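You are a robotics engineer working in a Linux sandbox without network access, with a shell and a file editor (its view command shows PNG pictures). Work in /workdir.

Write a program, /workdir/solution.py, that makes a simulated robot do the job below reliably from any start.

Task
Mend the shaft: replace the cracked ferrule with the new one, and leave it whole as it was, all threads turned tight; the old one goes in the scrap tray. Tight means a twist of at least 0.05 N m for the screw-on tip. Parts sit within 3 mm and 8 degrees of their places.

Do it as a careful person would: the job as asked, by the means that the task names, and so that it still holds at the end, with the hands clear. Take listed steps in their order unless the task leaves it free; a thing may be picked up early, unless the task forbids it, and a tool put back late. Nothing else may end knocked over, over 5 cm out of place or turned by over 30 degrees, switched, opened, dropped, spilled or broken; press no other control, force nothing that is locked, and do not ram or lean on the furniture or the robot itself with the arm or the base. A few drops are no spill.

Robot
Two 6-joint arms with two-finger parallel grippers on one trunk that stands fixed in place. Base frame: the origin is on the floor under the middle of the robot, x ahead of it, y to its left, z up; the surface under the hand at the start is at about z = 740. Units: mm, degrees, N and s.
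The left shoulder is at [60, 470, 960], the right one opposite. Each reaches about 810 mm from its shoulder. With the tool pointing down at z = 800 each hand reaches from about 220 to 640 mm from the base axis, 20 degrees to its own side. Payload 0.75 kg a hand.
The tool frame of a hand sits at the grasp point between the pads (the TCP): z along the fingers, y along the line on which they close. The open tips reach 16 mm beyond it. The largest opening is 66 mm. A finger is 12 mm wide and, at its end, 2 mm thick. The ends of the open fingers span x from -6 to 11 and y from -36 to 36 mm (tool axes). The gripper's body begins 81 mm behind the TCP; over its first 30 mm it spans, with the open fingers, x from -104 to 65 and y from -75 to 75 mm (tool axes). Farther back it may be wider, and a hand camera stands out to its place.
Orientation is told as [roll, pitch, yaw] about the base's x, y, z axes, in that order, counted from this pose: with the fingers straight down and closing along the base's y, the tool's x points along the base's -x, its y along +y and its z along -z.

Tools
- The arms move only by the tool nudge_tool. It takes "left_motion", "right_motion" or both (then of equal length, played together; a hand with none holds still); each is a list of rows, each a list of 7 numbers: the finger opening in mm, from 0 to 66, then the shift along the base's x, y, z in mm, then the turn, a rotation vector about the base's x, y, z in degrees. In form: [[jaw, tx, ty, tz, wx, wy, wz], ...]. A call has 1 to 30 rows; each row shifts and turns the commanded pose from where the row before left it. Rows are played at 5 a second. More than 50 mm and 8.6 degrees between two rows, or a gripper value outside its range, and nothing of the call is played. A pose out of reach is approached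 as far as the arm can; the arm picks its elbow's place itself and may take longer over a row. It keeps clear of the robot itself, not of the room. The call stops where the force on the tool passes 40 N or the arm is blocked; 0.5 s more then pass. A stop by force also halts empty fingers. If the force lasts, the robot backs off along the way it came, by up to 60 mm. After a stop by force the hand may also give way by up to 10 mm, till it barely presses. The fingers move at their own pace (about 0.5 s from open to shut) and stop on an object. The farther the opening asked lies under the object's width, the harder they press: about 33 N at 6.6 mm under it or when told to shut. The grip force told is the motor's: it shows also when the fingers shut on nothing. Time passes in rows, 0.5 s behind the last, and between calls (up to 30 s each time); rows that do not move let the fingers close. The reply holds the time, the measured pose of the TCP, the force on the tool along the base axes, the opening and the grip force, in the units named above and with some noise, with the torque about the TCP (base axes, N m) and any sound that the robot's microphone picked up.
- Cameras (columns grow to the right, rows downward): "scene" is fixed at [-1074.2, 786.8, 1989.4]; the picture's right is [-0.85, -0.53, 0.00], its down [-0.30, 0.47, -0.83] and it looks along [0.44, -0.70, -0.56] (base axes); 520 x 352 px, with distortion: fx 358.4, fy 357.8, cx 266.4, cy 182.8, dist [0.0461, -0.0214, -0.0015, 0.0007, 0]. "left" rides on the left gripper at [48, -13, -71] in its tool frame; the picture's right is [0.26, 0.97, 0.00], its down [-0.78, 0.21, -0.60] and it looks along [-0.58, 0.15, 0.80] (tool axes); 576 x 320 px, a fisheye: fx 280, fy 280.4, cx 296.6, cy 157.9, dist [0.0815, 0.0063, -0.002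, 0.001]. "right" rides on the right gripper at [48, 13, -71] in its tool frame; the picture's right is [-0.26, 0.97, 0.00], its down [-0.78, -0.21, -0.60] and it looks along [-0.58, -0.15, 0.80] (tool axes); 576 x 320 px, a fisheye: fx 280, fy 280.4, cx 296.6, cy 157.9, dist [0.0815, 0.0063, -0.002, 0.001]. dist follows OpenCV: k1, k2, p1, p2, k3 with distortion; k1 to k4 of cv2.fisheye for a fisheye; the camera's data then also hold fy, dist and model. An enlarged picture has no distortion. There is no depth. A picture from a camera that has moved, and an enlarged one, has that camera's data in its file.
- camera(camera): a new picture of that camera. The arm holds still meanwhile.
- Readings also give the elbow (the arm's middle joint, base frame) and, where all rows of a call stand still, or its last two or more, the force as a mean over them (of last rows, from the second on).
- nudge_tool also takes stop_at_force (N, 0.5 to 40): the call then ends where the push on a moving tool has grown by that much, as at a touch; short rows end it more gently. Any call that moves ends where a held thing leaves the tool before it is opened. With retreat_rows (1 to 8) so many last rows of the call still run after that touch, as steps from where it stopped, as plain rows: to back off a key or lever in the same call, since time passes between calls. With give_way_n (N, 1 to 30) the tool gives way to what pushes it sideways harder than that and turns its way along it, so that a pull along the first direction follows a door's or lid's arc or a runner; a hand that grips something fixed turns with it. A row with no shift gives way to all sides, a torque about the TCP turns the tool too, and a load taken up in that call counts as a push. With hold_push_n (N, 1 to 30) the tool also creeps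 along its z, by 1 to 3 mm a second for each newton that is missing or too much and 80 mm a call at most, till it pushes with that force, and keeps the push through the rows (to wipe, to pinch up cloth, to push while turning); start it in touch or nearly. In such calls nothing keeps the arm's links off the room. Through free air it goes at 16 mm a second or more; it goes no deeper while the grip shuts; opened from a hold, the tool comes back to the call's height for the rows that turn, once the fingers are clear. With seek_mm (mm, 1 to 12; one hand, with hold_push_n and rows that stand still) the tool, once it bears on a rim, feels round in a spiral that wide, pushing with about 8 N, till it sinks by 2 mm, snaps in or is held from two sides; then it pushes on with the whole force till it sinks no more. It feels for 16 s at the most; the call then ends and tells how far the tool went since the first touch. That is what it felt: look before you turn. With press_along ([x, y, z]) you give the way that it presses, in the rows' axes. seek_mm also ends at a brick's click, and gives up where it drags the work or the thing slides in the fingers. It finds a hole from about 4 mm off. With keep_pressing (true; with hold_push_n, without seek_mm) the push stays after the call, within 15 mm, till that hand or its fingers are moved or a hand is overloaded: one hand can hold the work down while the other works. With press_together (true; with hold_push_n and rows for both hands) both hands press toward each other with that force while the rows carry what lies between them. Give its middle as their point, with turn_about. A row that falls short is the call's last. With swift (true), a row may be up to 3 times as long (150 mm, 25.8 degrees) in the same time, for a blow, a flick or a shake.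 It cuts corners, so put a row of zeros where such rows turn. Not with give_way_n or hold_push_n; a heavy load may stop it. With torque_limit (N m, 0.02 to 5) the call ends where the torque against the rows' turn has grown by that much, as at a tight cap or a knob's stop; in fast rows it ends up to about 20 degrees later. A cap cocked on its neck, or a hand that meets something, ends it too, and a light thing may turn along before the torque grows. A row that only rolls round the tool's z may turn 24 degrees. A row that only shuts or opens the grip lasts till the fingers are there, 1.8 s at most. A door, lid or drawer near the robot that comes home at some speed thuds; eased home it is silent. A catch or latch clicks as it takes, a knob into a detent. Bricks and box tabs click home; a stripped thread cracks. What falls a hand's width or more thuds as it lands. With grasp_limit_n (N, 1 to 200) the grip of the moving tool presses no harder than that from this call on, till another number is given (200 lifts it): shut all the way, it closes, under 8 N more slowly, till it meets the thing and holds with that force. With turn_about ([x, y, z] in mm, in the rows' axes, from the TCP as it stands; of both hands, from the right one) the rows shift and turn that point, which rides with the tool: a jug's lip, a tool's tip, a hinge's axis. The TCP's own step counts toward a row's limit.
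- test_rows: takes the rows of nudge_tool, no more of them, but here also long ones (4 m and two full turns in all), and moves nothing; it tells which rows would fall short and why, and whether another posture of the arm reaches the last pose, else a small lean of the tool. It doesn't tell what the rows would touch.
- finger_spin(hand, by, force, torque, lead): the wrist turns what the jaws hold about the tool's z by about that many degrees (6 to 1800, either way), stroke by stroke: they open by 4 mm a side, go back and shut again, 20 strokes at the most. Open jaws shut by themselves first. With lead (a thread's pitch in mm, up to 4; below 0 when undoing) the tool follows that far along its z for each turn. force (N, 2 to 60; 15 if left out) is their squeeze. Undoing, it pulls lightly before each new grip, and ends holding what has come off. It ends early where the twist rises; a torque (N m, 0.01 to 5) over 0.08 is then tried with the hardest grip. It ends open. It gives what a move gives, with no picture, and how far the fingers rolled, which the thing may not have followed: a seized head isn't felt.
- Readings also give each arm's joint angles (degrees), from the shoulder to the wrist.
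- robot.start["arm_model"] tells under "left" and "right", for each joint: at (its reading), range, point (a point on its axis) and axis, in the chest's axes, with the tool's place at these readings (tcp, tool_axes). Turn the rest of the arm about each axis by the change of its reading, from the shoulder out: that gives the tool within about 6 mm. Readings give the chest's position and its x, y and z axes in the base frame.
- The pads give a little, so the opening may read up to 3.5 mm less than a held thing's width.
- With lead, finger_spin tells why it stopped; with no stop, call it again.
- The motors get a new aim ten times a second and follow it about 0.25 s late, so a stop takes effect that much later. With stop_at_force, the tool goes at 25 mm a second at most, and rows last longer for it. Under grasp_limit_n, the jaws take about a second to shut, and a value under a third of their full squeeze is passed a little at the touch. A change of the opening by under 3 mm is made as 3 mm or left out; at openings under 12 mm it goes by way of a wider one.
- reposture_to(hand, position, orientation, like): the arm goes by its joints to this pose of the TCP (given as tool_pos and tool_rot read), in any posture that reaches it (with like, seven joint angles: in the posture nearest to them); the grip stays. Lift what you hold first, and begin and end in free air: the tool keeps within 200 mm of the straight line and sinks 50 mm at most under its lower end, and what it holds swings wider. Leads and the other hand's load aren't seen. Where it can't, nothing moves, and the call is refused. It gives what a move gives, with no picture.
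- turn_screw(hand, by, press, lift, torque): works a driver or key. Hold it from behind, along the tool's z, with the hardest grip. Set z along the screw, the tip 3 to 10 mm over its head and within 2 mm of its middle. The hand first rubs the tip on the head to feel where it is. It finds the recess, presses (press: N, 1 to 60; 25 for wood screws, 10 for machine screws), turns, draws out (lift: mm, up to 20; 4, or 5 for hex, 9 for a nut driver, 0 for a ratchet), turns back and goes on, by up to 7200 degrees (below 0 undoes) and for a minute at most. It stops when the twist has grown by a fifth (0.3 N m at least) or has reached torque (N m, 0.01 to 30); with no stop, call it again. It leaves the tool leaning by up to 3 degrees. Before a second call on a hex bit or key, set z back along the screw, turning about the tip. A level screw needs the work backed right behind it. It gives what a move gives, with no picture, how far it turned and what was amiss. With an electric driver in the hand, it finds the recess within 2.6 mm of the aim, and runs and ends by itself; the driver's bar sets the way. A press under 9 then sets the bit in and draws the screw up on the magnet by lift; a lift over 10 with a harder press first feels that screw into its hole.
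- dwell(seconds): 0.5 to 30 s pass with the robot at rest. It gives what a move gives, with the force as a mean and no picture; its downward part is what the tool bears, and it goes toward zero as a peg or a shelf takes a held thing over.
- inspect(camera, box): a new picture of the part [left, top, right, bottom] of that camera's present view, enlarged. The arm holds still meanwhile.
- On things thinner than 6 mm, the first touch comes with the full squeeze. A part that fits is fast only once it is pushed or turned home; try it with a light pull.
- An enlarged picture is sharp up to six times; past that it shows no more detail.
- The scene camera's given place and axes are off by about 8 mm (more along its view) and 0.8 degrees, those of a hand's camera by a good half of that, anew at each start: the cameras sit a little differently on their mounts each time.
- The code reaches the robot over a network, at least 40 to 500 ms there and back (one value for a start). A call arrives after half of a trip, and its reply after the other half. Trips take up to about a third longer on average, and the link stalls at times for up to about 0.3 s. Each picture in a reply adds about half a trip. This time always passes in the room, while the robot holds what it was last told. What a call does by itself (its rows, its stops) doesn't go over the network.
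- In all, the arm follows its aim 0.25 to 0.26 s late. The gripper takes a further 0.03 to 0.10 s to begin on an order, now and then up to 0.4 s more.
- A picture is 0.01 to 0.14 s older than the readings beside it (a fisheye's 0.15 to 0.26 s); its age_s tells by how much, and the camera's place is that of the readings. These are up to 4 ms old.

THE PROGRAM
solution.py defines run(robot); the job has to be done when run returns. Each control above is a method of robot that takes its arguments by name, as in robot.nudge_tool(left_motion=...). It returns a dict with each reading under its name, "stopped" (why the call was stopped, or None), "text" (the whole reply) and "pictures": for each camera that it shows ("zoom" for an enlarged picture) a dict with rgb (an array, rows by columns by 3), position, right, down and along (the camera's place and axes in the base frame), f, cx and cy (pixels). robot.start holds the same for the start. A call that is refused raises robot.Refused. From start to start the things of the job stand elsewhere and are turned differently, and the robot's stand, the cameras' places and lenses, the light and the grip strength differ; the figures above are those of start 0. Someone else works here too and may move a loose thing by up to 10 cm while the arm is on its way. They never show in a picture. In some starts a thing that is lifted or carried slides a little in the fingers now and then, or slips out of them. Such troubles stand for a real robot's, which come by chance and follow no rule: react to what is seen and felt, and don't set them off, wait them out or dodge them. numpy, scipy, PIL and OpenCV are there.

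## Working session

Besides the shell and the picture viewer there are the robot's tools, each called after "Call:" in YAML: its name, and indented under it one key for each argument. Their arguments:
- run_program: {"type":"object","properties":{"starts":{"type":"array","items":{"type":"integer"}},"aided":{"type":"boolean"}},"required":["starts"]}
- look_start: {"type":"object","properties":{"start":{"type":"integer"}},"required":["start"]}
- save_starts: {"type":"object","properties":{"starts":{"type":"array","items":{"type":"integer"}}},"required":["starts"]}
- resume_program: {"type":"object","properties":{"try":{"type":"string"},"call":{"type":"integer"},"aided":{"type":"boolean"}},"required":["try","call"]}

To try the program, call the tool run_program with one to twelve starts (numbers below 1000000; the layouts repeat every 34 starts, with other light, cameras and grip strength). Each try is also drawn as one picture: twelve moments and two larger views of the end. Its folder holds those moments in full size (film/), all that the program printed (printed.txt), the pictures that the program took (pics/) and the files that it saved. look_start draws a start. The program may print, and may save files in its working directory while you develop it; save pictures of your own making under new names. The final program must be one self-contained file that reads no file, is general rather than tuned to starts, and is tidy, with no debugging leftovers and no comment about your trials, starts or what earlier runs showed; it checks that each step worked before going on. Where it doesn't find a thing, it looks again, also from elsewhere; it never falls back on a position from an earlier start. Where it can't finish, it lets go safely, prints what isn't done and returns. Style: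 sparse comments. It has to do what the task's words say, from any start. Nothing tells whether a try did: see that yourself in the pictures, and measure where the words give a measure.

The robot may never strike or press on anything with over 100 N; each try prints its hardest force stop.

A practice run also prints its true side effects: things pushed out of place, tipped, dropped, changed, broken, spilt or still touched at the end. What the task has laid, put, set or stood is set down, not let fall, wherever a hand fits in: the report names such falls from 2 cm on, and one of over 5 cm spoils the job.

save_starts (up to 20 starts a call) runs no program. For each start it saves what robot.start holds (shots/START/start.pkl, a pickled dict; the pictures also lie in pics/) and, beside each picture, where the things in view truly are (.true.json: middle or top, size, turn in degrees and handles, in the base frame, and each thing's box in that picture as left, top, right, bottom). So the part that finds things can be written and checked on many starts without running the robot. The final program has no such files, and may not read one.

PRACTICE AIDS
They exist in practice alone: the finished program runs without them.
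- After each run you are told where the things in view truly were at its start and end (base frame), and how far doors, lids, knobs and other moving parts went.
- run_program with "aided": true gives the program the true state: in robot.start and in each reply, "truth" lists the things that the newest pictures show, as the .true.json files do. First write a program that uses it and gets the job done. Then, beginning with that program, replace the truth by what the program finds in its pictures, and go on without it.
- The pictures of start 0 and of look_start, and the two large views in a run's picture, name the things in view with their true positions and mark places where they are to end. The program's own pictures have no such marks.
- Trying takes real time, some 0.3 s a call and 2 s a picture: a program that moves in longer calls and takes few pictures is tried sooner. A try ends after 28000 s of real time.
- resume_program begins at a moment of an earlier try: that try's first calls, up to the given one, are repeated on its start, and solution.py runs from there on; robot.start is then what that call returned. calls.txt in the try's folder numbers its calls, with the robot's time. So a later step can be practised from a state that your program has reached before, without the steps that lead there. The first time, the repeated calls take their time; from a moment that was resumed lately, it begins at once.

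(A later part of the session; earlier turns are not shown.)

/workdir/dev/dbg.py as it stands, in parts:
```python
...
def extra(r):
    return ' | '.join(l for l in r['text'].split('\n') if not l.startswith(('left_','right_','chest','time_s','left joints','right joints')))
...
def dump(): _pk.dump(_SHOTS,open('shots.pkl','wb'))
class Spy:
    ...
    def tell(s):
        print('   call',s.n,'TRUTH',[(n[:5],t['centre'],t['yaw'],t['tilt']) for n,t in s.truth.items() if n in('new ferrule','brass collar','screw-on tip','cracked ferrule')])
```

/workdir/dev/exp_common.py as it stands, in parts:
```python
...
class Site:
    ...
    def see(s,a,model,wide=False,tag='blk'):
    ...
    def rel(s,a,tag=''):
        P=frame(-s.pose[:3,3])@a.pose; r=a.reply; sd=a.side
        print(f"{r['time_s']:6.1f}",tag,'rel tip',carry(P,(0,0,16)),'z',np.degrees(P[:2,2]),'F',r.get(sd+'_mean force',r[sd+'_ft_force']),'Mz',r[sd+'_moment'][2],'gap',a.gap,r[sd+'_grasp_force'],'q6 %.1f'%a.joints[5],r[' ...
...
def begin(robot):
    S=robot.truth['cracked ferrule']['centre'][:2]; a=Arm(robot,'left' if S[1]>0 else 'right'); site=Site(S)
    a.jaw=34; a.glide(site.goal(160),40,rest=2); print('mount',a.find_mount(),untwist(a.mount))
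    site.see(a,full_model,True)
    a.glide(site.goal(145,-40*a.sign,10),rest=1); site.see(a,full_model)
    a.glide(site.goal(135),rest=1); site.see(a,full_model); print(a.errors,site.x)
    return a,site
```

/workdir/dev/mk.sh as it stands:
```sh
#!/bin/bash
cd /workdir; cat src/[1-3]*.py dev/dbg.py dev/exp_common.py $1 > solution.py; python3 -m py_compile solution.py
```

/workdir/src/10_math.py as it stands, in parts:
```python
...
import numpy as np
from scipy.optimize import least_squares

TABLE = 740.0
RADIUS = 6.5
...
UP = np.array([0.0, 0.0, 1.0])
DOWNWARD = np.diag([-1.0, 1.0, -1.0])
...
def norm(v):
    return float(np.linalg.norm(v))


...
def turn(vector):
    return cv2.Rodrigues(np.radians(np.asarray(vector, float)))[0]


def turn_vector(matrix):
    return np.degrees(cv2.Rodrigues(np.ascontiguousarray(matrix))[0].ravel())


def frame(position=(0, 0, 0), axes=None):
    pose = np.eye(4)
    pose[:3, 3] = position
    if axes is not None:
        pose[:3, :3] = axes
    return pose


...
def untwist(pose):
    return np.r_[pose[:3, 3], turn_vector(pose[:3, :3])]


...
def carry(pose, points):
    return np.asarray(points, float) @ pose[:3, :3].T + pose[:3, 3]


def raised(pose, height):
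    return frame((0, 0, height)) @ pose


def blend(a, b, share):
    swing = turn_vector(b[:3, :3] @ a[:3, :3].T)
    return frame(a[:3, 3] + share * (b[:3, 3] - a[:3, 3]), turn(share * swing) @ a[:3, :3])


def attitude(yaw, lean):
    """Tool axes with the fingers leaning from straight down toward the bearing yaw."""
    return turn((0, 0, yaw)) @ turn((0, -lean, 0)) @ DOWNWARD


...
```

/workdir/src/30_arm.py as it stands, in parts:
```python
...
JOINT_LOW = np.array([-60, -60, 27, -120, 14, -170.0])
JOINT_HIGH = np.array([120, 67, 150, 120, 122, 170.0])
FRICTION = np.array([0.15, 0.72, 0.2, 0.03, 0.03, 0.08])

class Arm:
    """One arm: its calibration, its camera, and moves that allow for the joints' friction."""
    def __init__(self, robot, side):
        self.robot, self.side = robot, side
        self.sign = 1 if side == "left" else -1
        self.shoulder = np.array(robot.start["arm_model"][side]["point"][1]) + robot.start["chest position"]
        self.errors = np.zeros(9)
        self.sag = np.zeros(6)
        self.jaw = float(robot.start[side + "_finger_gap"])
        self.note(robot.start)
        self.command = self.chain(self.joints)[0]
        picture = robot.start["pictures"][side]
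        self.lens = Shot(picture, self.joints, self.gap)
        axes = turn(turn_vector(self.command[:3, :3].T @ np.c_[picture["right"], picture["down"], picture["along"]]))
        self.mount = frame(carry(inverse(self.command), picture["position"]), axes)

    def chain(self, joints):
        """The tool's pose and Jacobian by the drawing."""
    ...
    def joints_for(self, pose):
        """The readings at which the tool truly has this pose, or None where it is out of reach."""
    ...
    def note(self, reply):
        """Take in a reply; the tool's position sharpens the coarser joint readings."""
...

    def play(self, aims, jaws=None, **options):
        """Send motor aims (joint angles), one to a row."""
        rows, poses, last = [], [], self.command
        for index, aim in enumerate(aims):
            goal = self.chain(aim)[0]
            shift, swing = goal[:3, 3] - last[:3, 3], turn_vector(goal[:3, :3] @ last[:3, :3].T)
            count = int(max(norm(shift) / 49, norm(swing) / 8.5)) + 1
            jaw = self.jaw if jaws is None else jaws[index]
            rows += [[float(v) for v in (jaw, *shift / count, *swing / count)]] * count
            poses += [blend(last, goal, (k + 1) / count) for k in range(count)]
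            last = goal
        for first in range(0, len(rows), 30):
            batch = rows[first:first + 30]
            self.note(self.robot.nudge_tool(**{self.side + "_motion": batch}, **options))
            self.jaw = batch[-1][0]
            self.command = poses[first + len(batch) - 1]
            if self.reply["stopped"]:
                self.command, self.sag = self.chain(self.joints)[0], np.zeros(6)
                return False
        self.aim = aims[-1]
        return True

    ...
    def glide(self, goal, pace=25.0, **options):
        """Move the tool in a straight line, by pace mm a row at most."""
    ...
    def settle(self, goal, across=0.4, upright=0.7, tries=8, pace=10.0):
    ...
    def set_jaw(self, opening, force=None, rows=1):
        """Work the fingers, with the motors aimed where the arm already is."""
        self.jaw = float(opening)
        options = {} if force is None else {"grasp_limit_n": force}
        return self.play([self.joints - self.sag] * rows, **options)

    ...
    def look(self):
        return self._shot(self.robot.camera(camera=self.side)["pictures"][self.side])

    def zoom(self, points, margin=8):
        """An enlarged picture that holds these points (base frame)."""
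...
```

Call:
run_program:
  starts: [6]
  aided: true

```text
start 6: the program ran to its end; ended at 70 s after 21 calls; force stops 0; side effects: none; picture: runs/015_start6/film.png
truly, at the start (base frame, mm): new ferrule middle [374.0, 100.0, 750.0], turned 44.0 degrees; screw-on tip middle [428.0, 105.0, 854.0], turned -90.0 degrees; cracked ferrule middle [428.0, 105.0, 830.0], turned -90.0 degrees; scrap top [343.0, -21.0, 744.0], turned -83.0 degrees; tip parts board middle [354.0, 242.0, 747.0], turned -90.0 degrees; scrap tray middle [343.0, -21.0, 752.0], turned -83.0 degrees; ferrule leaflet middle [687.0, 118.0, 873.0], turned -106.0 degrees; green tip tin middle [388.0, 500.0, 749.0], turned -90.0 degrees
truly, at the end (base frame, mm): new ferrule middle [374.0, 100.0, 750.0], turned 44.0 degrees; screw-on tip middle [428.0, 105.0, 854.0], turned -90.0 degrees; cracked ferrule middle [428.0, 105.0, 830.0], turned -90.0 degrees; scrap top [343.0, -21.0, 744.0], turned -83.0 degrees; tip parts board middle [354.0, 242.0, 747.0], turned -90.0 degrees; scrap tray middle [343.0, -21.0, 752.0], turned -83.0 degrees; ferrule leaflet middle [687.0, 118.0, 873.0], turned -106.0 degrees; green tip tin middle [388.0, 500.0, 749.0], turned -90.0 degrees
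go 1.8 meas-cmd [-3.53  2.12 -1.49] [0.2  0.19 0.13] [ 0.11 -0.63  1.39 -0.01 -0.49  0.24] 
lean 4.3 meas-cmd [ -2.28   1.02 -11.24] [ 0.45  1.55 -0.01] [-0.21  1.18  0.11  0.92  0.12 -0.54] 
back 6.8 meas-cmd [-1.82  1.61 -1.6 ] [ 0.11 -0.19 -0.1 ] [ 0.1  -0.52  1.23 -0.22 -0.76  0.04] 
lean 9.2 meas-cmd [ -2.19   1.63 -11.15] [0.42 1.41 0.07] [-0.23  1.03  0.36  0.81 -0.1  -0.44] 
back 11.6 meas-cmd [-3.31  0.72 -0.88] [ 0.07 -0.19 -0.37] [ 0.27 -0.68  1.36 -0.19 -0.76 -0.06] 
lean 14.1 meas-cmd [ -2.07   1.2  -11.26] [0.5  1.35 0.07] [-0.17  1.12  0.22  0.7  -0.04 -0.34] 
back 16.5 meas-cmd [-2.61  1.61 -1.89] [ 0.22 -0.06 -0.15] [ 0.15 -0.51  1.26 -0.2  -0.64  0.04] 
roll 21.2 meas-cmd [ 0.02  2.29 -1.21] [1.15 1.74 0.44] [-0.34  1.34 -2.11  0.41  2.81  0.04] 
roll 25.8 meas-cmd [  0.68   2.92 -11.89] [0.86 0.74 0.07] [-0.25  1.08  0.42 -0.1  -0.37 -0.16] 
dn 30.8 meas-cmd [0.69 1.11 2.31] [-0.14 -0.42  0.05] [-0.07 -0.5   0.44 -0.2  -0.34  0.04] 
up 32.5 meas-cmd [ -2.1    3.99 -16.4 ] [1.27 0.99 0.07] [-0.07  1.05  1.37 -0.21 -0.81  0.04] 
dn 37.5 meas-cmd [0.67 1.32 2.62] [-0.16 -0.45  0.07] [-0.08 -0.58  0.51 -0.21 -0.37  0.04] 
up 39.1 meas-cmd [ -1.5    3.01 -12.89] [1.14 0.88 0.05] [-0.05  0.99  0.77 -0.2  -0.33  0.04] 
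dn 44.2 meas-cmd [0.3  1.1  2.61] [-0.18 -0.45  0.03] [-0.04 -0.61  0.57 -0.19 -0.41  0.04] 
up 45.8 meas-cmd [ -1.8    3.6  -14.31] [1.17 0.89 0.07] [-0.07  0.94  1.14 -0.2  -0.63  0.04] 
tilt 48.0 meas-cmd [ -0.11   2.14 -11.77] [ 1.32  0.4  -0.27] [ 0.09  1.13  0.33 -0.65 -0.24 -0.04] 
roll 52.7 meas-cmd [-2.57  0.91 -2.28] [0.82 1.96 0.1 ] [-0.19  1.09 -1.49  0.86  2.34 -0.34] 
roll 57.4 meas-cmd [ -0.58   2.71 -12.38] [ 1.17  0.53 -0.06] [ 0.    0.99  0.69 -0.44 -0.47  0.06] 
roll 62.2 meas-cmd [-2.26  1.01 -1.29] [0.71 2.   0.3 ] [-0.26  1.05 -1.61  0.97  2.45 -0.24] 
roll 66.8 meas-cmd [ -0.59   2.12 -10.97] [ 1.19  0.41 -0.36] [ 0.09  0.95  0.49 -0.55 -0.3  -0.14] 
home 69.5 meas-cmd [ 2.6  -2.12 -5.3 ] [0.33 0.18 0.24] [ 0.05  1.01 -0.37 -0.13 -0.28  0.3 ]
```

```bash
cd /workdir && cat > dev/exp4.py <<'E'
def run(robot):
    a=Arm(robot,'left'); L=[]; rng=np.random.default_rng(0)
    robot.reposture_to(hand='right',position=[250,-350,1050],orientation=[0,0,0])
    a.note(robot.reposture_to(hand='left',position=[360,200,1000],orientation=[0,0,0])); a.command=frame((360,200,1000),DOWNWARD)
    def go(g,n):
        s=a.command; j=[a.joints_for(blend(s,g,(k+1)/n)) for k in range(n)]
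        if any(x is None for x in j): return False
        a.play(j+j[-1:]); L.append((j[-1],j[-1]-j[-2],a.joints)); 
        if extra(a.reply): print(extra(a.reply))
        return True
    while len(L)<90:
        g=frame(rng.uniform((280,0,900),(450,300,1000)),attitude(rng.uniform(-110,30),rng.uniform(0,25))@turn(UP*rng.uniform(-30,30)))
        if go(g,14): go(raised(g,rng.choice([-10,10])),4)
    _pk.dump(L,open('sag.pkl','wb'))
E
dev/mk.sh dev/exp4.py
```

```text
(no output)
```

Call:
run_program:
  starts: [6,22]
  aided: true

```text
start 6: the program ran to its end; ended at 256 s after 92 calls; force stops 0; side effects: none; picture: runs/016_start6/film.png
truly, at the start (base frame, mm): new ferrule middle [374.0, 100.0, 750.0], turned 44.0 degrees; screw-on tip middle [428.0, 105.0, 854.0], turned -90.0 degrees; cracked ferrule middle [428.0, 105.0, 830.0], turned -90.0 degrees; scrap top [343.0, -21.0, 744.0], turned -83.0 degrees; tip parts board middle [354.0, 242.0, 747.0], turned -90.0 degrees; scrap tray middle [343.0, -21.0, 752.0], turned -83.0 degrees; ferrule leaflet middle [687.0, 118.0, 873.0], turned -106.0 degrees; green tip tin middle [388.0, 500.0, 749.0], turned -90.0 degrees
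truly, at the end (base frame, mm): new ferrule middle [374.0, 100.0, 750.0], turned 44.0 degrees; screw-on tip middle [428.0, 105.0, 854.0], turned -90.0 degrees; cracked ferrule middle [428.0, 105.0, 830.0], turned -90.0 degrees; scrap top [343.0, -21.0, 744.0], turned -83.0 degrees; tip parts board middle [354.0, 242.0, 747.0], turned -90.0 degrees; scrap tray middle [343.0, -21.0, 752.0], turned -83.0 degrees; ferrule leaflet middle [687.0, 118.0, 873.0], turned -106.0 degrees; green tip tin middle [388.0, 500.0, 749.0], turned -90.0 degrees
truly, parts that move: card box right front ear turns from 90 (shut) to 0 (open) degrees: -0 at the start, -0 to -0 on the way, -0 at the end; card box right side turns from 90 (shut) to 0 (open) degrees: 0 at the start, 0 to 0 on the way, 0 at the end; card box right back ear turns from 90 (shut) to 0 (open) degrees: 0 at the start, 0 to 0 on the way, 0 at the end; card box right lid wing turns from 90 (shut) to 0 (open) degrees: 0 at the start, 0 to 0 on the way, 0 at the end

start 22: the program ran to its end; ended at 261 s after 92 calls; force stops 0; side effects: none; picture: runs/016_start22/film.png
truly, at the start (base frame, mm): new ferrule middle [415.0, 148.0, 750.0], turned -94.0 degrees; brass collar middle [428.0, 55.0, 844.0], turned -90.0 degrees; screw-on tip middle [428.0, 55.0, 854.0], turned -90.0 degrees; cracked ferrule middle [428.0, 55.0, 830.0], turned -90.0 degrees; scrap top [442.0, -118.0, 744.0], turned -82.0 degrees; scrap tray middle [442.0, -118.0, 752.0], turned -82.0 degrees; tip parts board middle [304.0, 76.0, 747.0], turned -105.0 degrees; green tip tin middle [388.0, 450.0, 749.0], turned -90.0 degrees; ferrule leaflet middle [689.0, 53.0, 873.0], turned -83.0 degrees; card box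 right side middle [401.0, 552.0, 741.0], turned to 0.0 degrees (shut 90.0, open 0.0); card box right front ear middle [311.0, 552.0, 741.0], turned to -0.0 degrees (shut 90.0, open 0.0)
truly, at the end (base frame, mm): new ferrule middle [415.0, 148.0, 750.0], turned -94.0 degrees; brass collar middle [428.0, 55.0, 844.0], turned -90.0 degrees; screw-on tip middle [428.0, 55.0, 854.0], turned -90.0 degrees; cracked ferrule middle [428.0, 55.0, 830.0], turned -90.0 degrees; scrap top [442.0, -118.0, 744.0], turned -82.0 degrees; tip parts board middle [304.0, 76.0, 747.0], turned -105.0 degrees; ferrule leaflet middle [689.0, 53.0, 873.0], turned -83.0 degrees; scrap tray middle [442.0, -118.0, 752.0], turned -82.0 degrees; green tip tin middle [388.0, 450.0, 749.0], turned -90.0 degrees
truly, parts that move: card box right side turns from 90 (shut) to 0 (open) degrees: 0 at the start, 0 to 0 on the way, 0 at the end; card box right front ear turns from 90 (shut) to 0 (open) degrees: -0 at the start, -0 to -0 on the way, -0 at the end; card box right back ear turns from 90 (shut) to 0 (open) degrees: 0 at the start, 0 to 0 on the way, 0 at the end; card box right lid wing turns from 90 (shut) to 0 (open) degrees: 0 at the start, 0 to 0 on the way, 0 at the end; card box back wall turns from 90 (shut) to 0 (open) degrees: -0 at the start, -0 to -0 on the way, -0 at the end; card box front wall turns from 90 (shut) to 0 (open) degrees: -0 at the start, -0 to -0 on the way, -0 at the end; card box lid turns from 90 (shut) to 0 (open) degrees: -0 at the start, -0 to -0 on the way, -0 at the end; card box wall top turns from 90 (shut) to 0 (open) degrees: -0 at the start, -0 to -0 on the way, -0 at the end
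```

```bash
cd /workdir && cat > dev/off.py <<'E'
import pickle,glob,types,numpy as np
np.set_printoptions(precision=2,suppress=True,linewidth=200)
for _f in sorted(glob.glob('/workdir/src/*.py')): exec(compile(open(_f).read(),_f,'exec'))
def fake(s): return types.SimpleNamespace(start=pickle.load(open(f'/workdir/shots/{s%34}/start.pkl','rb')))
E
python3 - <<'E'
import sys; sys.path.insert(0,'dev')
from off import *
for s in(6,22):
    a=Arm(fake(s),'left'); L=pickle.load(open(f'runs/016_start{s}/sag.pkl','rb'))
    aim,d,q=[np.array(x) for x in zip(*L)]; e=q-aim
    def load(j):
        P,J=a.chain(j); c=-P[:3,2]*110
        return -(J[2]+np.radians(np.cross(J[3:].T,c))[:,2])
    G=np.array([load(j) for j in q])
    for i in range(6):
        for nm,sel in(('big',np.arange(0,len(q),2)),('small',np.arange(1,len(q),2))):
            ok=sel[abs(d[sel,i])>(.2 if nm=='big' else .15)]
            if len(ok)<6: continue
            A=np.c_[G[ok,i],-np.sign(d[ok,i])]; c=np.linalg.lstsq(A,e[ok,i],rcond=1e-6)[0]
            print(s,i,nm,len(ok),'gain %.3f fr %.3f'%tuple(c),'res %.3f'%np.std(e[ok,i]-A@c),'meanload %.2f'%G[ok,i].mean(), 'mean res %.2f'%np.mean(e[ok,i]-A@c))
E
```

```text
6 0 big 29 gain 0.000 fr 0.115 res 0.188 meanload 0.00 mean res 0.15
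6 1 big 36 gain 0.052 fr 0.604 res 0.561 meanload 7.56 mean res 0.02
6 1 small 18 gain 0.043 fr 0.500 res 0.576 meanload 6.73 mean res 0.04
6 2 big 41 gain 0.240 fr 0.612 res 0.925 meanload 5.14 mean res -0.01
6 2 small 45 gain 0.249 fr 0.659 res 0.782 meanload 5.13 mean res -0.01
6 3 big 35 gain -0.491 fr 0.193 res 0.280 meanload -0.00 mean res 0.06
6 4 big 40 gain -1.360 fr 0.447 res 0.597 meanload 0.16 mean res -0.13
6 4 small 44 gain -1.219 fr 0.408 res 0.591 meanload 0.16 mean res -0.22
6 5 big 39 gain 0.000 fr 0.154 res 0.450 meanload -0.00 mean res -0.21
6 5 small 11 gain -0.000 fr 0.112 res 0.364 meanload 0.00 mean res -0.24
22 0 big 29 gain 0.000 fr 0.129 res 0.202 meanload 0.00 mean res 0.13
22 1 big 36 gain 0.049 fr 0.584 res 0.646 meanload 7.56 mean res 0.02
22 1 small 18 gain 0.046 fr 0.406 res 0.413 meanload 6.73 mean res 0.02
22 2 big 41 gain 0.241 fr 0.600 res 1.114 meanload 5.14 mean res -0.01
22 2 small 45 gain 0.246 fr 0.546 res 0.758 meanload 5.13 mean res -0.01
22 3 big 35 gain -0.668 fr 0.162 res 0.249 meanload -0.01 mean res 0.07
22 4 big 40 gain -1.616 fr 0.479 res 0.708 meanload 0.16 mean res -0.14
22 4 small 44 gain -1.496 fr 0.414 res 0.543 meanload 0.16 mean res -0.21
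22 5 big 39 gain -0.000 fr 0.096 res 0.473 meanload 0.00 mean res -0.24
22 5 small 11 gain -0.000 fr 0.197 res 0.580 meanload -0.00 mean res -0.29
```

```bash
cd /workdir && python3 - <<'E'
import sys; sys.path.insert(0,'dev')
from off import *
import off
off.JOINT_LOW[:]-=20; off.JOINT_HIGH[:]+=20
for s in(6,22):
    a=Arm(fake(s),'left'); L=pickle.load(open(f'runs/016_start{s}/sag.pkl','rb'))
    aim,d,q=[np.array(x) for x in zip(*L)]
    def load(j):
        P,J=a.chain(j); c=-P[:3,2]*110
        return -(J[2]+np.radians(np.cross(J[3:].T,c))[:,2])
    G=np.array([load(j) for j in q]); C=[a.chain(j)[0] for j in aim]
    def res(v):
        am=np.array([a.joints_for(frame(v[:3])@c@frame(axes=turn(v[3:6]))) for c in C])
        return (q-am-G*v[6:12]+np.tanh(d/v[18:24])*v[12:18])
    r=least_squares(lambda v:np.r_[res(v).ravel(),v[:18]*.01],np.r_[np.zeros(18),np.ones(6)*.1]); v=r.x
    print(s,v[:6],'gain',v[6:12].round(3),'fr',v[12:18],v[18:],'\n res',res(v).std(0)); print(res(v).reshape(9,10,6).mean(1))
E
```

```text
6 [-3.17  2.6  -0.04  0.01 -0.26  0.27] gain [-0.    0.17 -0.03  0.43  0.56 -0.  ] fr [0.19 0.67 0.41 0.18 0.17 0.29] [0.   0.4  0.14 0.05 0.02 0.17] 
 res [0.18 0.45 0.52 0.27 0.38 0.35]
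[[ 0.09  0.42 -0.85 -0.12  0.59  0.34]
 [ 0.06  0.36 -0.41 -0.14  0.27  0.24]
 [ 0.19  0.05  0.06 -0.11 -0.11  0.02]
 [ 0.05 -0.18  0.37  0.04 -0.25 -0.01]
 [-0.05 -0.31  0.74  0.27 -0.15 -0.19]
 [-0.11 -0.14  0.27  0.16 -0.03 -0.2 ]
 [ 0.02 -0.11  0.11  0.12  0.   -0.1 ]
 [ 0.04 -0.07 -0.1   0.12  0.13 -0.14]
 [ 0.11  0.24 -0.23  0.12 -0.06  0.04]]
22 [-3.11  2.22 -0.12 -0.02 -0.31  0.39] gain [-0.    0.17 -0.02  0.35  0.45  0.  ] fr [-0.2   0.61  0.36  0.15  0.19  0.26] [-0.    0.35  0.12  0.08  0.02  0.2 ] 
 res [0.18 0.44 0.65 0.24 0.41 0.36]
[[ 0.04  0.17 -0.62  0.07  0.46  0.28]
 [ 0.02  0.3  -0.47 -0.09  0.26  0.18]
 [ 0.09  0.14 -0.16  0.06  0.06  0.08]
 [-0.02 -0.06  0.36 -0.05 -0.18 -0.  ]
 [-0.13 -0.45  0.96  0.34 -0.32 -0.32]
 [-0.16 -0.01  0.2   0.17 -0.02 -0.42]
 [-0.13 -0.11  0.05  0.23 -0.01 -0.16]
 [ 0.09 -0.08 -0.01 -0.01  0.16  0.26]
 [ 0.06  0.28 -0.33  0.15  0.01  0.1 ]]
```

```bash
cd /workdir && cat > dev/sagfit.py <<'E'
import sys; sys.path.insert(0,'dev')
from off import *
import off
R=fake(6); calls=[]
def nt(left_motion): calls.append(np.array(left_motion)); return {**R.start,'stopped':None}
R.nudge_tool=nt
a=Arm(R,'left'); a.command=frame((360,200,1000),DOWNWARD); rng=np.random.default_rng(0); n_=[0]
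def go(g,n):
    s=a.command; j=[a.joints_for(blend(s,g,(k+1)/n)) for k in range(n)]
    if any(x is None for x in j): return False
    a.play(j+j[-1:]); n_[0]+=1; return True
while n_[0]<90:
    g=frame(rng.uniform((280,0,900),(450,300,1000)),attitude(rng.uniform(-110,30),rng.uniform(0,25))@turn(UP*rng.uniform(-30,30)))
    if go(g,14): go(raised(g,rng.choice([-10,10])),4)
print(len(calls))
off.JOINT_LOW[:]-=20; off.JOINT_HIGH[:]+=20
L=pickle.load(open(f'runs/016_start6/sag.pkl','rb')); aim,d,q=[np.array(x) for x in zip(*L)]
def load(j):
    P,J=a.chain(j); c=-P[:3,2]*110
    return -(J[2]+np.radians(np.cross(J[3:].T,c))[:,2])
G=np.array([load(j) for j in q])
for sp,sr in((1e-6,1e-6),(.1,.1),(.01,.01),(.1,.01),(1,.1)):
    P=frame((360,200,1000),DOWNWARD); C=[]
    for c in calls:
        for r in c: P=frame(P[:3,3]+np.round(r[1:4]/sp)*sp,turn(np.round(r[4:]/sr)*sr)@P[:3,:3])
        C.append(P)
    def res(v):
        am=np.array([a.joints_for(frame(v[:3])@c@frame(axes=turn(v[3:6]))) for c in C])
        return (q-am-G*v[6:12]+np.tanh(d/.1)*v[12:18])
    try:
        v=least_squares(lambda v:np.r_[res(v).ravel(),v[:18]*.01],np.zeros(18)).x
        print(sp,sr,v[:6],'gain',v[6:12].round(3),'fr',v[12:18],'\n res',res(v).std(0))
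    except Exception as e: print(sp,sr,'fail')
E
python3 dev/sagfit.py
```

```text
90
1e-06 1e-06 [-3.13  2.58 -0.24  0.01 -0.25  0.27] gain [ 0.    0.17 -0.03  0.38  0.61  0.  ] fr [0.19 0.47 0.41 0.2  0.16 0.27] 
 res [0.18 0.48 0.53 0.27 0.38 0.35]
0.1 0.1 [ 2.63 -2.44  0.23 -2.29 -1.59  0.03] gain [-0.    0.06  0.21  0.42  1.19 -0.  ] fr [ 0.2   0.44  0.25  0.37 -0.03  0.38] 
 res [0.71 0.79 1.23 1.65 1.56 1.21]
0.01 0.01 [-2.82  2.03 -0.15 -0.1   0.08  0.01] gain [-0.    0.15 -0.01  0.4   0.83 -0.  ] fr [0.19 0.47 0.41 0.16 0.14 0.27] 
 res [0.15 0.45 0.43 0.17 0.3  0.23]
0.1 0.01 [-0.25  0.68 -0.42 -0.01  0.11 -0.04] gain [-0.    0.12  0.05  0.26  0.47 -0.  ] fr [0.17 0.49 0.41 0.17 0.14 0.25] 
 res [0.13 0.38 0.21 0.16 0.17 0.21]
1 0.1 fail
```

```bash
cd /workdir && python3 - <<'E'
s=open('src/30_arm.py').read()
a=s.index('        rows, poses, last = [], [], self.command'); b=s.index('        for first in range(0, len(rows), 30):')
s=s[:a]+'''        rows, poses, last = [], [], self.command
        for aim in aims:
            goal = self.chain(aim)[0]
            count = 2
            while count > 1:
                shift, swing = goal[:3, 3] - last[:3, 3], turn_vector(goal[:3, :3] @ last[:3, :3].T)
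                count = int(max(norm(shift) / 49, norm(swing) / 8.5)) + 1
                shift, swing = np.round(shift / count, 1), np.round(swing / count, 2)
                last = frame(last[:3, 3] + shift, turn(swing) @ last[:3, :3])
                rows.append([float(v) for v in (self.jaw, *shift, *swing)])
                poses.append(last)
'''+s[b:]
s=s.replace('def play(self, aims, jaws=None, **options)','def play(self, aims, **options)').replace("            self.jaw = batch[-1][0]\n","")
open('src/30_arm.py','w').write(s)
s=open('dev/exp4.py').read()
s=s.replace("a.play(j+j[-1:]); L.append((j[-1],j[-1]-j[-2],a.joints)); ","a.play(j+j[-1:]); L.append((j[-1],j[-1]-j[-2],a.joints,j)); ")
open('dev/exp4.py','w').write(s)
E
dev/mk.sh dev/exp4.py
```

```text
(no output)
```

Call:
run_program:
  starts: [6,22]
  aided: true

```text
start 6: the program ran to its end; ended at 256 s after 92 calls; force stops 0; side effects: none; picture: runs/017_start6/film.png
truly, at the start (base frame, mm): new ferrule middle [374.0, 100.0, 750.0], turned 44.0 degrees; screw-on tip middle [428.0, 105.0, 854.0], turned -90.0 degrees; cracked ferrule middle [428.0, 105.0, 830.0], turned -90.0 degrees; scrap top [343.0, -21.0, 744.0], turned -83.0 degrees; tip parts board middle [354.0, 242.0, 747.0], turned -90.0 degrees; scrap tray middle [343.0, -21.0, 752.0], turned -83.0 degrees; ferrule leaflet middle [687.0, 118.0, 873.0], turned -106.0 degrees; green tip tin middle [388.0, 500.0, 749.0], turned -90.0 degrees
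truly, at the end (base frame, mm): new ferrule middle [374.0, 100.0, 750.0], turned 44.0 degrees; screw-on tip middle [428.0, 105.0, 854.0], turned -90.0 degrees; cracked ferrule middle [428.0, 105.0, 830.0], turned -90.0 degrees; scrap top [343.0, -21.0, 744.0], turned -83.0 degrees; tip parts board middle [354.0, 242.0, 747.0], turned -90.0 degrees; scrap tray middle [343.0, -21.0, 752.0], turned -83.0 degrees; ferrule leaflet middle [687.0, 118.0, 873.0], turned -106.0 degrees; green tip tin middle [388.0, 500.0, 749.0], turned -90.0 degrees
truly, parts that move: card box right front ear turns from 90 (shut) to 0 (open) degrees: -0 at the start, -0 to -0 on the way, -0 at the end; card box right side turns from 90 (shut) to 0 (open) degrees: 0 at the start, 0 to 0 on the way, 0 at the end; card box right back ear turns from 90 (shut) to 0 (open) degrees: 0 at the start, 0 to 0 on the way, 0 at the end; card box right lid wing turns from 90 (shut) to 0 (open) degrees: 0 at the start, 0 to 0 on the way, 0 at the end

start 22: the program ran to its end; ended at 261 s after 92 calls; force stops 0; side effects: none; picture: runs/017_start22/film.png
truly, at the start (base frame, mm): new ferrule middle [415.0, 148.0, 750.0], turned -94.0 degrees; brass collar middle [428.0, 55.0, 844.0], turned -90.0 degrees; screw-on tip middle [428.0, 55.0, 854.0], turned -90.0 degrees; cracked ferrule middle [428.0, 55.0, 830.0], turned -90.0 degrees; scrap top [442.0, -118.0, 744.0], turned -82.0 degrees; scrap tray middle [442.0, -118.0, 752.0], turned -82.0 degrees; tip parts board middle [304.0, 76.0, 747.0], turned -105.0 degrees; green tip tin middle [388.0, 450.0, 749.0], turned -90.0 degrees; ferrule leaflet middle [689.0, 53.0, 873.0], turned -83.0 degrees; card box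 right side middle [401.0, 552.0, 741.0], turned to 0.0 degrees (shut 90.0, open 0.0); card box right front ear middle [311.0, 552.0, 741.0], turned to -0.0 degrees (shut 90.0, open 0.0)
truly, at the end (base frame, mm): new ferrule middle [415.0, 148.0, 750.0], turned -94.0 degrees; brass collar middle [428.0, 55.0, 844.0], turned -90.0 degrees; screw-on tip middle [428.0, 55.0, 854.0], turned -90.0 degrees; cracked ferrule middle [428.0, 55.0, 830.0], turned -90.0 degrees; scrap top [442.0, -118.0, 744.0], turned -82.0 degrees; tip parts board middle [304.0, 76.0, 747.0], turned -105.0 degrees; ferrule leaflet middle [689.0, 53.0, 873.0], turned -83.0 degrees; scrap tray middle [442.0, -118.0, 752.0], turned -82.0 degrees; green tip tin middle [388.0, 450.0, 749.0], turned -90.0 degrees
truly, parts that move: card box right side turns from 90 (shut) to 0 (open) degrees: 0 at the start, 0 to 0 on the way, 0 at the end; card box right front ear turns from 90 (shut) to 0 (open) degrees: -0 at the start, -0 to -0 on the way, -0 at the end; card box right back ear turns from 90 (shut) to 0 (open) degrees: 0 at the start, 0 to 0 on the way, 0 at the end; card box right lid wing turns from 90 (shut) to 0 (open) degrees: 0 at the start, 0 to 0 on the way, 0 at the end; card box back wall turns from 90 (shut) to 0 (open) degrees: -0 at the start, -0 to -0 on the way, -0 at the end; card box lid turns from 90 (shut) to 0 (open) degrees: -0 at the start, -0 to -0 on the way, -0 at the end; card box front wall turns from 90 (shut) to 0 (open) degrees: -0 at the start, -0 to -0 on the way, -0 at the end; card box wall top turns from 90 (shut) to 0 (open) degrees: -0 at the start, -0 to -0 on the way, -0 at the end
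```

```bash
cd /workdir && cat > dev/sagfit.py <<'E'
import sys; sys.path.insert(0,'dev')
from off import *
import off
off.JOINT_LOW[:]-=20; off.JOINT_HIGH[:]+=20
RR=[]
for s in(6,22):
    a=Arm(fake(s),'left'); L=pickle.load(open(f'runs/017_start{s}/sag.pkl','rb'))
    aim,d,q=[np.array(x) for x in list(zip(*L))[:3]]
    def load(j):
        P,J=a.chain(j); c=-P[:3,2]*110
        return -(J[2]+np.radians(np.cross(J[3:].T,c))[:,2])
    G=np.array([load(j) for j in q]); C=[a.chain(j)[0] for j in aim]
    def res(v):
        am=np.array([a.joints_for(frame(v[:3])@c@frame(axes=turn(v[3:6]))) for c in C])
        x=L[0][3][0]; lag=[]; f=abs(v[12:18])
        for l in L:
            for j in l[3]: x=np.clip(x,j-f,j+f)
            lag.append(x-j)
        return (q-am-G*v[6:12]-lag)
    r=least_squares(lambda v:np.r_[res(v).ravel(),v[:18]*.01],np.r_[np.zeros(12),np.ones(6)*.1]); v=r.x
    print(s,v[:6],'gain',v[6:12].round(3),'fr',v[12:18],'\n res',res(v)[::2].std(0),res(v)[1::2].std(0)); print(res(v).reshape(9,10,6).mean(1)); RR.append(res(v))
print((RR[0]-RR[1]).std(0)/1.41)
E
python3 dev/sagfit.py
```

```text
6 [-0.63  0.73 -0.17 -0.02  0.13  0.  ] gain [ 0.    0.13  0.06  0.09 -0.01 -0.  ] fr [0.14 0.63 0.41 0.14 0.16 0.2 ] 
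 res [0.11 0.2  0.25 0.14 0.19 0.16] [0.1  0.16 0.14 0.14 0.13 0.2 ]
[[-0.1   0.1  -0.06 -0.01 -0.04 -0.06]
 [ 0.04 -0.01  0.13  0.06 -0.15 -0.17]
 [ 0.01 -0.07 -0.02  0.    0.09  0.08]
 [ 0.03  0.01 -0.04 -0.07  0.02  0.01]
 [ 0.03  0.08 -0.11 -0.06  0.12  0.06]
 [ 0.02  0.03  0.   -0.03  0.02  0.06]
 [ 0.03  0.02  0.   -0.05 -0.01 -0.01]
 [ 0.03 -0.13  0.    0.02 -0.03  0.01]
 [ 0.07 -0.02  0.09 -0.05 -0.07  0.01]]
22 [-0.74  0.65  0.56  0.    0.07  0.07] gain [ 0.    0.14  0.06  0.29 -0.24  0.  ] fr [0.16 0.62 0.39 0.16 0.24 0.27] 
 res [0.13 0.2  0.28 0.16 0.23 0.21] [0.1  0.17 0.28 0.15 0.21 0.21]
[[ 0.01 -0.11  0.12 -0.08 -0.12  0.15]
 [ 0.   -0.   -0.08  0.01  0.02 -0.01]
 [ 0.04  0.03 -0.14 -0.08  0.15  0.06]
 [-0.18  0.03  0.15  0.18 -0.1  -0.26]
 [-0.   -0.   -0.07 -0.04  0.14  0.  ]
 [ 0.01  0.    0.09 -0.1  -0.02  0.06]
 [-0.08  0.08 -0.08  0.03 -0.01 -0.18]
 [ 0.02 -0.12  0.05 -0.1   0.03  0.07]
 [ 0.05  0.09 -0.05 -0.14 -0.01  0.1 ]]
[0.1  0.16 0.25 0.15 0.17 0.18]
```

```bash
cd /workdir && python3 - <<'E'
s=open('src/30_arm.py').read()
s=s.replace('FRICTION = np.array([0.15, 0.72, 0.2, 0.03, 0.03, 0.08])','SAG = np.array([0.0, 1.0, 0.3, 0.0, 0.0, 0.0])\nFRICTION = np.array([0.14, 0.66, 0.3, 0.08, 0.1, 0.15])')
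s=s.replace("self.sag = np.zeros(6)\n","self.sag = SAG.copy()\n").replace("self.command, self.sag = self.chain(self.joints)[0], np.zeros(6)","self.command = self.chain(self.joints)[0]")
s=s.replace('''    def play(self''','''    def sync(self):
        """Give the arm an outright command, so that the rows count from a known pose."""
        pose = self.chain(self.joints - self.sag)[0]
        position = np.round(pose[:3, 3], 1)
        angles = np.round(Rotation.from_matrix(pose[:3, :3] @ DOWNWARD).as_euler("xyz", degrees=True), 1)
        self.note(self.robot.reposture_to(hand=self.side, position=position.tolist(), orientation=angles.tolist(),
                                          like=self.reply[self.side + "_joint angles"]))
        self.command = frame(position, Rotation.from_euler("xyz", angles, degrees=True).as_matrix() @ DOWNWARD)

    def play(self''')
open('src/30_arm.py','w').write(s)
s=open('src/10_math.py').read()
s=s.replace("import least_squares\n","import least_squares\nfrom scipy.spatial.transform import Rotation\n")
open('src/10_math.py','w').write(s)
s=open('dev/exp_common.py').read()
s=s.replace("a.jaw=34;","a.sync(); a.jaw=34;")
open('dev/exp_common.py','w').write(s)
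E
cat > dev/exp3.py <<'E'
def roll(a,base,q6,dz0,dz1,**o):
    n=int(abs(q6-a.joints[5])/8.3)+1; aims=[]
    for k,(q,dz) in enumerate(zip(np.linspace(a.joints[5],q6,n+1)[1:],np.linspace(dz0,dz1,n))):
        j=a.joints_for(raised(base,dz)); j[5]=q; aims.append(j-a.sag)
    a.play(aims,**o)
def close(a): return a.zoom(carry(a.pose,[(x,y,z) for x in(-8,8) for y in(-8,8) for z in(2,36)]))
def park(robot,a,site,d,z,yaw):
    P=lambda h: frame((*d,0))@site.goal(h,yaw,0,2)
    a.glide(P(150)); a.glide(P(z+10)); a.settle(P(z+3),1,1,3); a.glide(P(z-1),1,free=False); site.rel(a,'parked'); close(a); robot.tell()
    a.set_jaw(24); site.rel(a,'open'); a.glide(P(z+15),5); close(a); robot.tell(); a.glide(P(150)); a.look()
def run(robot):
    robot=Spy(robot)
    try:
        a,site=begin(robot)
        for yaw in np.arange(-180,180,2.):
            j=a.joints_for(site.goal(110,yaw))
            if j is not None and abs(j[5]+118*a.sign)<1.1: break
        a.jaw=22
        roll(a,a.pose,-118*a.sign,0,0)
        a.glide(site.goal(125,yaw)); site.see(a,full_model)
        for i in range(14):
            a.settle(site.goal(110.5+i*.5,yaw),.7,1,4); site.rel(a,'at'); print(a.sag)
            a.set_jaw(0,20); site.rel(a,'shut')
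            base=a.pose
            roll(a,base,118*a.sign,0,.6); site.rel(a,'rolled')
            if i>=8:
                a.glide(raised(a.pose,2),2,free=False,rest=3); site.rel(a,'pulled'); site.see(a,bare_model); robot.tell()
                if robot.truth['screw-on tip']['centre'][2]>854+(i+1)*.53+1: break
            a.set_jaw(22); site.rel(a,'open')
            roll(a,a.pose,-118*a.sign,0,0); site.rel(a,'back')
        a.glide(raised(a.pose,12),2,free=False); site.rel(a,'up'); close(a); robot.tell()
        a.glide(site.goal(150)); close(a); park(robot,a,site,(-130,-20),2,0)
        for z,zp,d in((101.5,1.5,(-130,20)),(88,8,(-160,0))):
            a.glide(site.goal(150,0,0,2)); a.glide(site.goal(z+14,0,0,2)); site.see(a,bare_model); close(a)
            a.settle(site.goal(z,0,0,2),.7,.8,6,4); site.rel(a,'at'); a.set_jaw(0,20); site.rel(a,'shut'); close(a); g=a.pose
            for k in range(1,4 if z>100 else 7):
                a.glide(raised(g,7*k),2,free=False); site.rel(a,'lift'); close(a); robot.tell()
            a.glide(site.goal(150,0,0,2)); park(robot,a,site,d,zp,0)
        a.jaw=40
        for g in(site.goal(150,0,0,2),site.goal(125,0,0,2),site.goal(115,-40,25,-10)):
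            a.glide(g); site.see(a,bare_model); a.zoom(carry(site.pose,[(0,0,75),(0,0,120)]))
        print(repr(a.errors),repr(site.x),repr(untwist(a.mount)))
    finally: dump()
E
dev/mk.sh dev/exp3.py
```

```text
(no output)
```

Call:
run_program:
  starts: [6]
  aided: true

```text
start 6: the program ran to its end; ended at 389 s after 200 calls; force stops 0; side effects: none; picture: runs/018_start6/film.png
truly, at the start (base frame, mm): new ferrule middle [374.0, 100.0, 750.0], turned 44.0 degrees; screw-on tip middle [428.0, 105.0, 854.0], turned -90.0 degrees; cracked ferrule middle [428.0, 105.0, 830.0], turned -90.0 degrees; scrap top [343.0, -21.0, 744.0], turned -83.0 degrees; tip parts board middle [354.0, 242.0, 747.0], turned -90.0 degrees; scrap tray middle [343.0, -21.0, 752.0], turned -83.0 degrees; ferrule leaflet middle [687.0, 118.0, 873.0], turned -106.0 degrees; green tip tin middle [388.0, 500.0, 749.0], turned -90.0 degrees
truly, at the end (base frame, mm): new ferrule middle [374.0, 100.0, 750.0], turned 44.0 degrees; brass collar middle [305.0, 110.0, 744.0], turned -88.0 degrees; screw-on tip middle [295.0, 126.0, 746.0], turned -56.0 degrees; cracked ferrule middle [269.0, 103.0, 750.0], turned -90.0 degrees; scrap top [343.0, -21.0, 744.0], turned -83.0 degrees; tip parts board middle [354.0, 242.0, 747.0], turned -90.0 degrees; scrap tray middle [343.0, -21.0, 752.0], turned -83.0 degrees; ferrule leaflet middle [687.0, 118.0, 873.0], turned -106.0 degrees; green tip tin middle [388.0, 500.0, 749.0], turned -90.0 degrees
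, 110.0, 744.0], -88.0, 0)]
 353.9 lift rel tip [ 1.03  0.02 97.15] z [-0.1   0.03] F [0.2, -1.5, -2.1] Mz -0.01 gap 12.0 16.9 q6 43.4  
   call 170 TRUTH [('new f', [374.0, 100.0, 750.0], 44.0, 0), ('screw', [295.0, 126.0, 746.0], -56.0, 0), ('crack', [428.0, 105.0, 840.0], -89.0, 0), ('brass', [305.0, 110.0, 744.0], -88.0, 0)]
 356.4 lift rel tip [  1.31  -0.31 104.35] z [-0.1   0.03] F [0.7, -0.3, -2.0] Mz -0.01 gap 12.0 16.6 q6 43.4  
   call 172 TRUTH [('new f', [374.0, 100.0, 750.0], 44.0, 0), ('screw', [295.0, 126.0, 746.0], -56.0, 0), ('crack', [428.0, 105.0, 847.0], -89.0, 0), ('brass', [305.0, 110.0, 744.0], -88.0, 0)]
 358.8 lift rel tip [  1.28  -0.35 112.04] z [-0.08  0.05] F [-0.2, 0.4, -2.4] Mz -0.04 gap 12.0 16.5 q6 43.4  
   call 174 TRUTH [('new f', [374.0, 100.0, 750.0], 44.0, 0), ('screw', [295.0, 126.0, 746.0], -56.0, 0), ('crack', [428.0, 105.0, 855.0], -89.0, 0), ('brass', [305.0, 110.0, 744.0], -88.0, 0)]
 361.2 lift rel tip [  1.03  -0.44 117.74] z [-0.15  0.1 ] F [0.3, -0.7, -2.0] Mz -0.02 gap 12.0 16.9 q6 43.4  
   call 176 TRUTH [('new f', [374.0, 100.0, 750.0], 44.0, 0), ('screw', [295.0, 126.0, 746.0], -56.0, 0), ('crack', [428.0, 105.0, 861.0], -89.0, 0), ('brass', [305.0, 110.0, 744.0], -88.0, 0)]
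 363.7 lift rel tip [  0.66  -0.23 125.  ] z [-0.33  0.28] F [-0.4, -1.2, -1.7] Mz -0.02 gap 12.0 16.9 q6 43.4  
   call 178 TRUTH [('new f', [374.0, 100.0, 750.0], 44.0, 0), ('screw', [295.0, 126.0, 746.0], -56.0, 0), ('crack', [427.0, 105.0, 868.0], -89.0, 0), ('brass', [305.0, 110.0, 744.0], -88.0, 0)]
 375.5 parked rel tip [-158.1    -0.57    7.89] z [-0.01 -0.04] F [-0.3, 1.4, 9.3] Mz 0.01 gap 12.0 17.0 q6 58.7  
   call 186 TRUTH [('new f', [374.0, 100.0, 750.0], 44.0, 0), ('screw', [295.0, 126.0, 746.0], -56.0, 0), ('crack', [269.0, 103.0, 750.0], -90.0, 0), ('brass', [305.0, 110.0, 744.0], -88.0, 0)]
 376.6 open rel tip [-158.58   -0.63    6.98] z [-0.27  0.13] F [-1.0, 1.8, -1.0] Mz -0.02 gap 24.0 0.1 q6 58.5  
   call 189 TRUTH [('new f', [374.0, 100.0, 750.0], 44.0, 0), ('screw', [295.0, 126.0, 746.0], -56.0, 0), ('crack', [269.0, 103.0, 750.0], -90.0, 0), ('brass', [305.0, 110.0, 744.0], -88.0, 0)]
   see 0.97 innov [ 0.3   0.15 -0.25  0.19 -0.02 -0.05]
   see 0.99 innov [-0.07 -0.15 -0.25  0.14  0.04  0.01]
   see 0.88 innov [ 0.16  0.17  0.25  0.13 -0.33  0.26]
array([ 0.  ,  0.01, -0.07,  2.07, -2.07,  1.68,  0.  ,  0.  ,  0.09]) array([430.94,  98.67,  -0.9 ]) array([ 42.41, -12.6 , -65.62, -31.29, -23.93,  71.82])
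```

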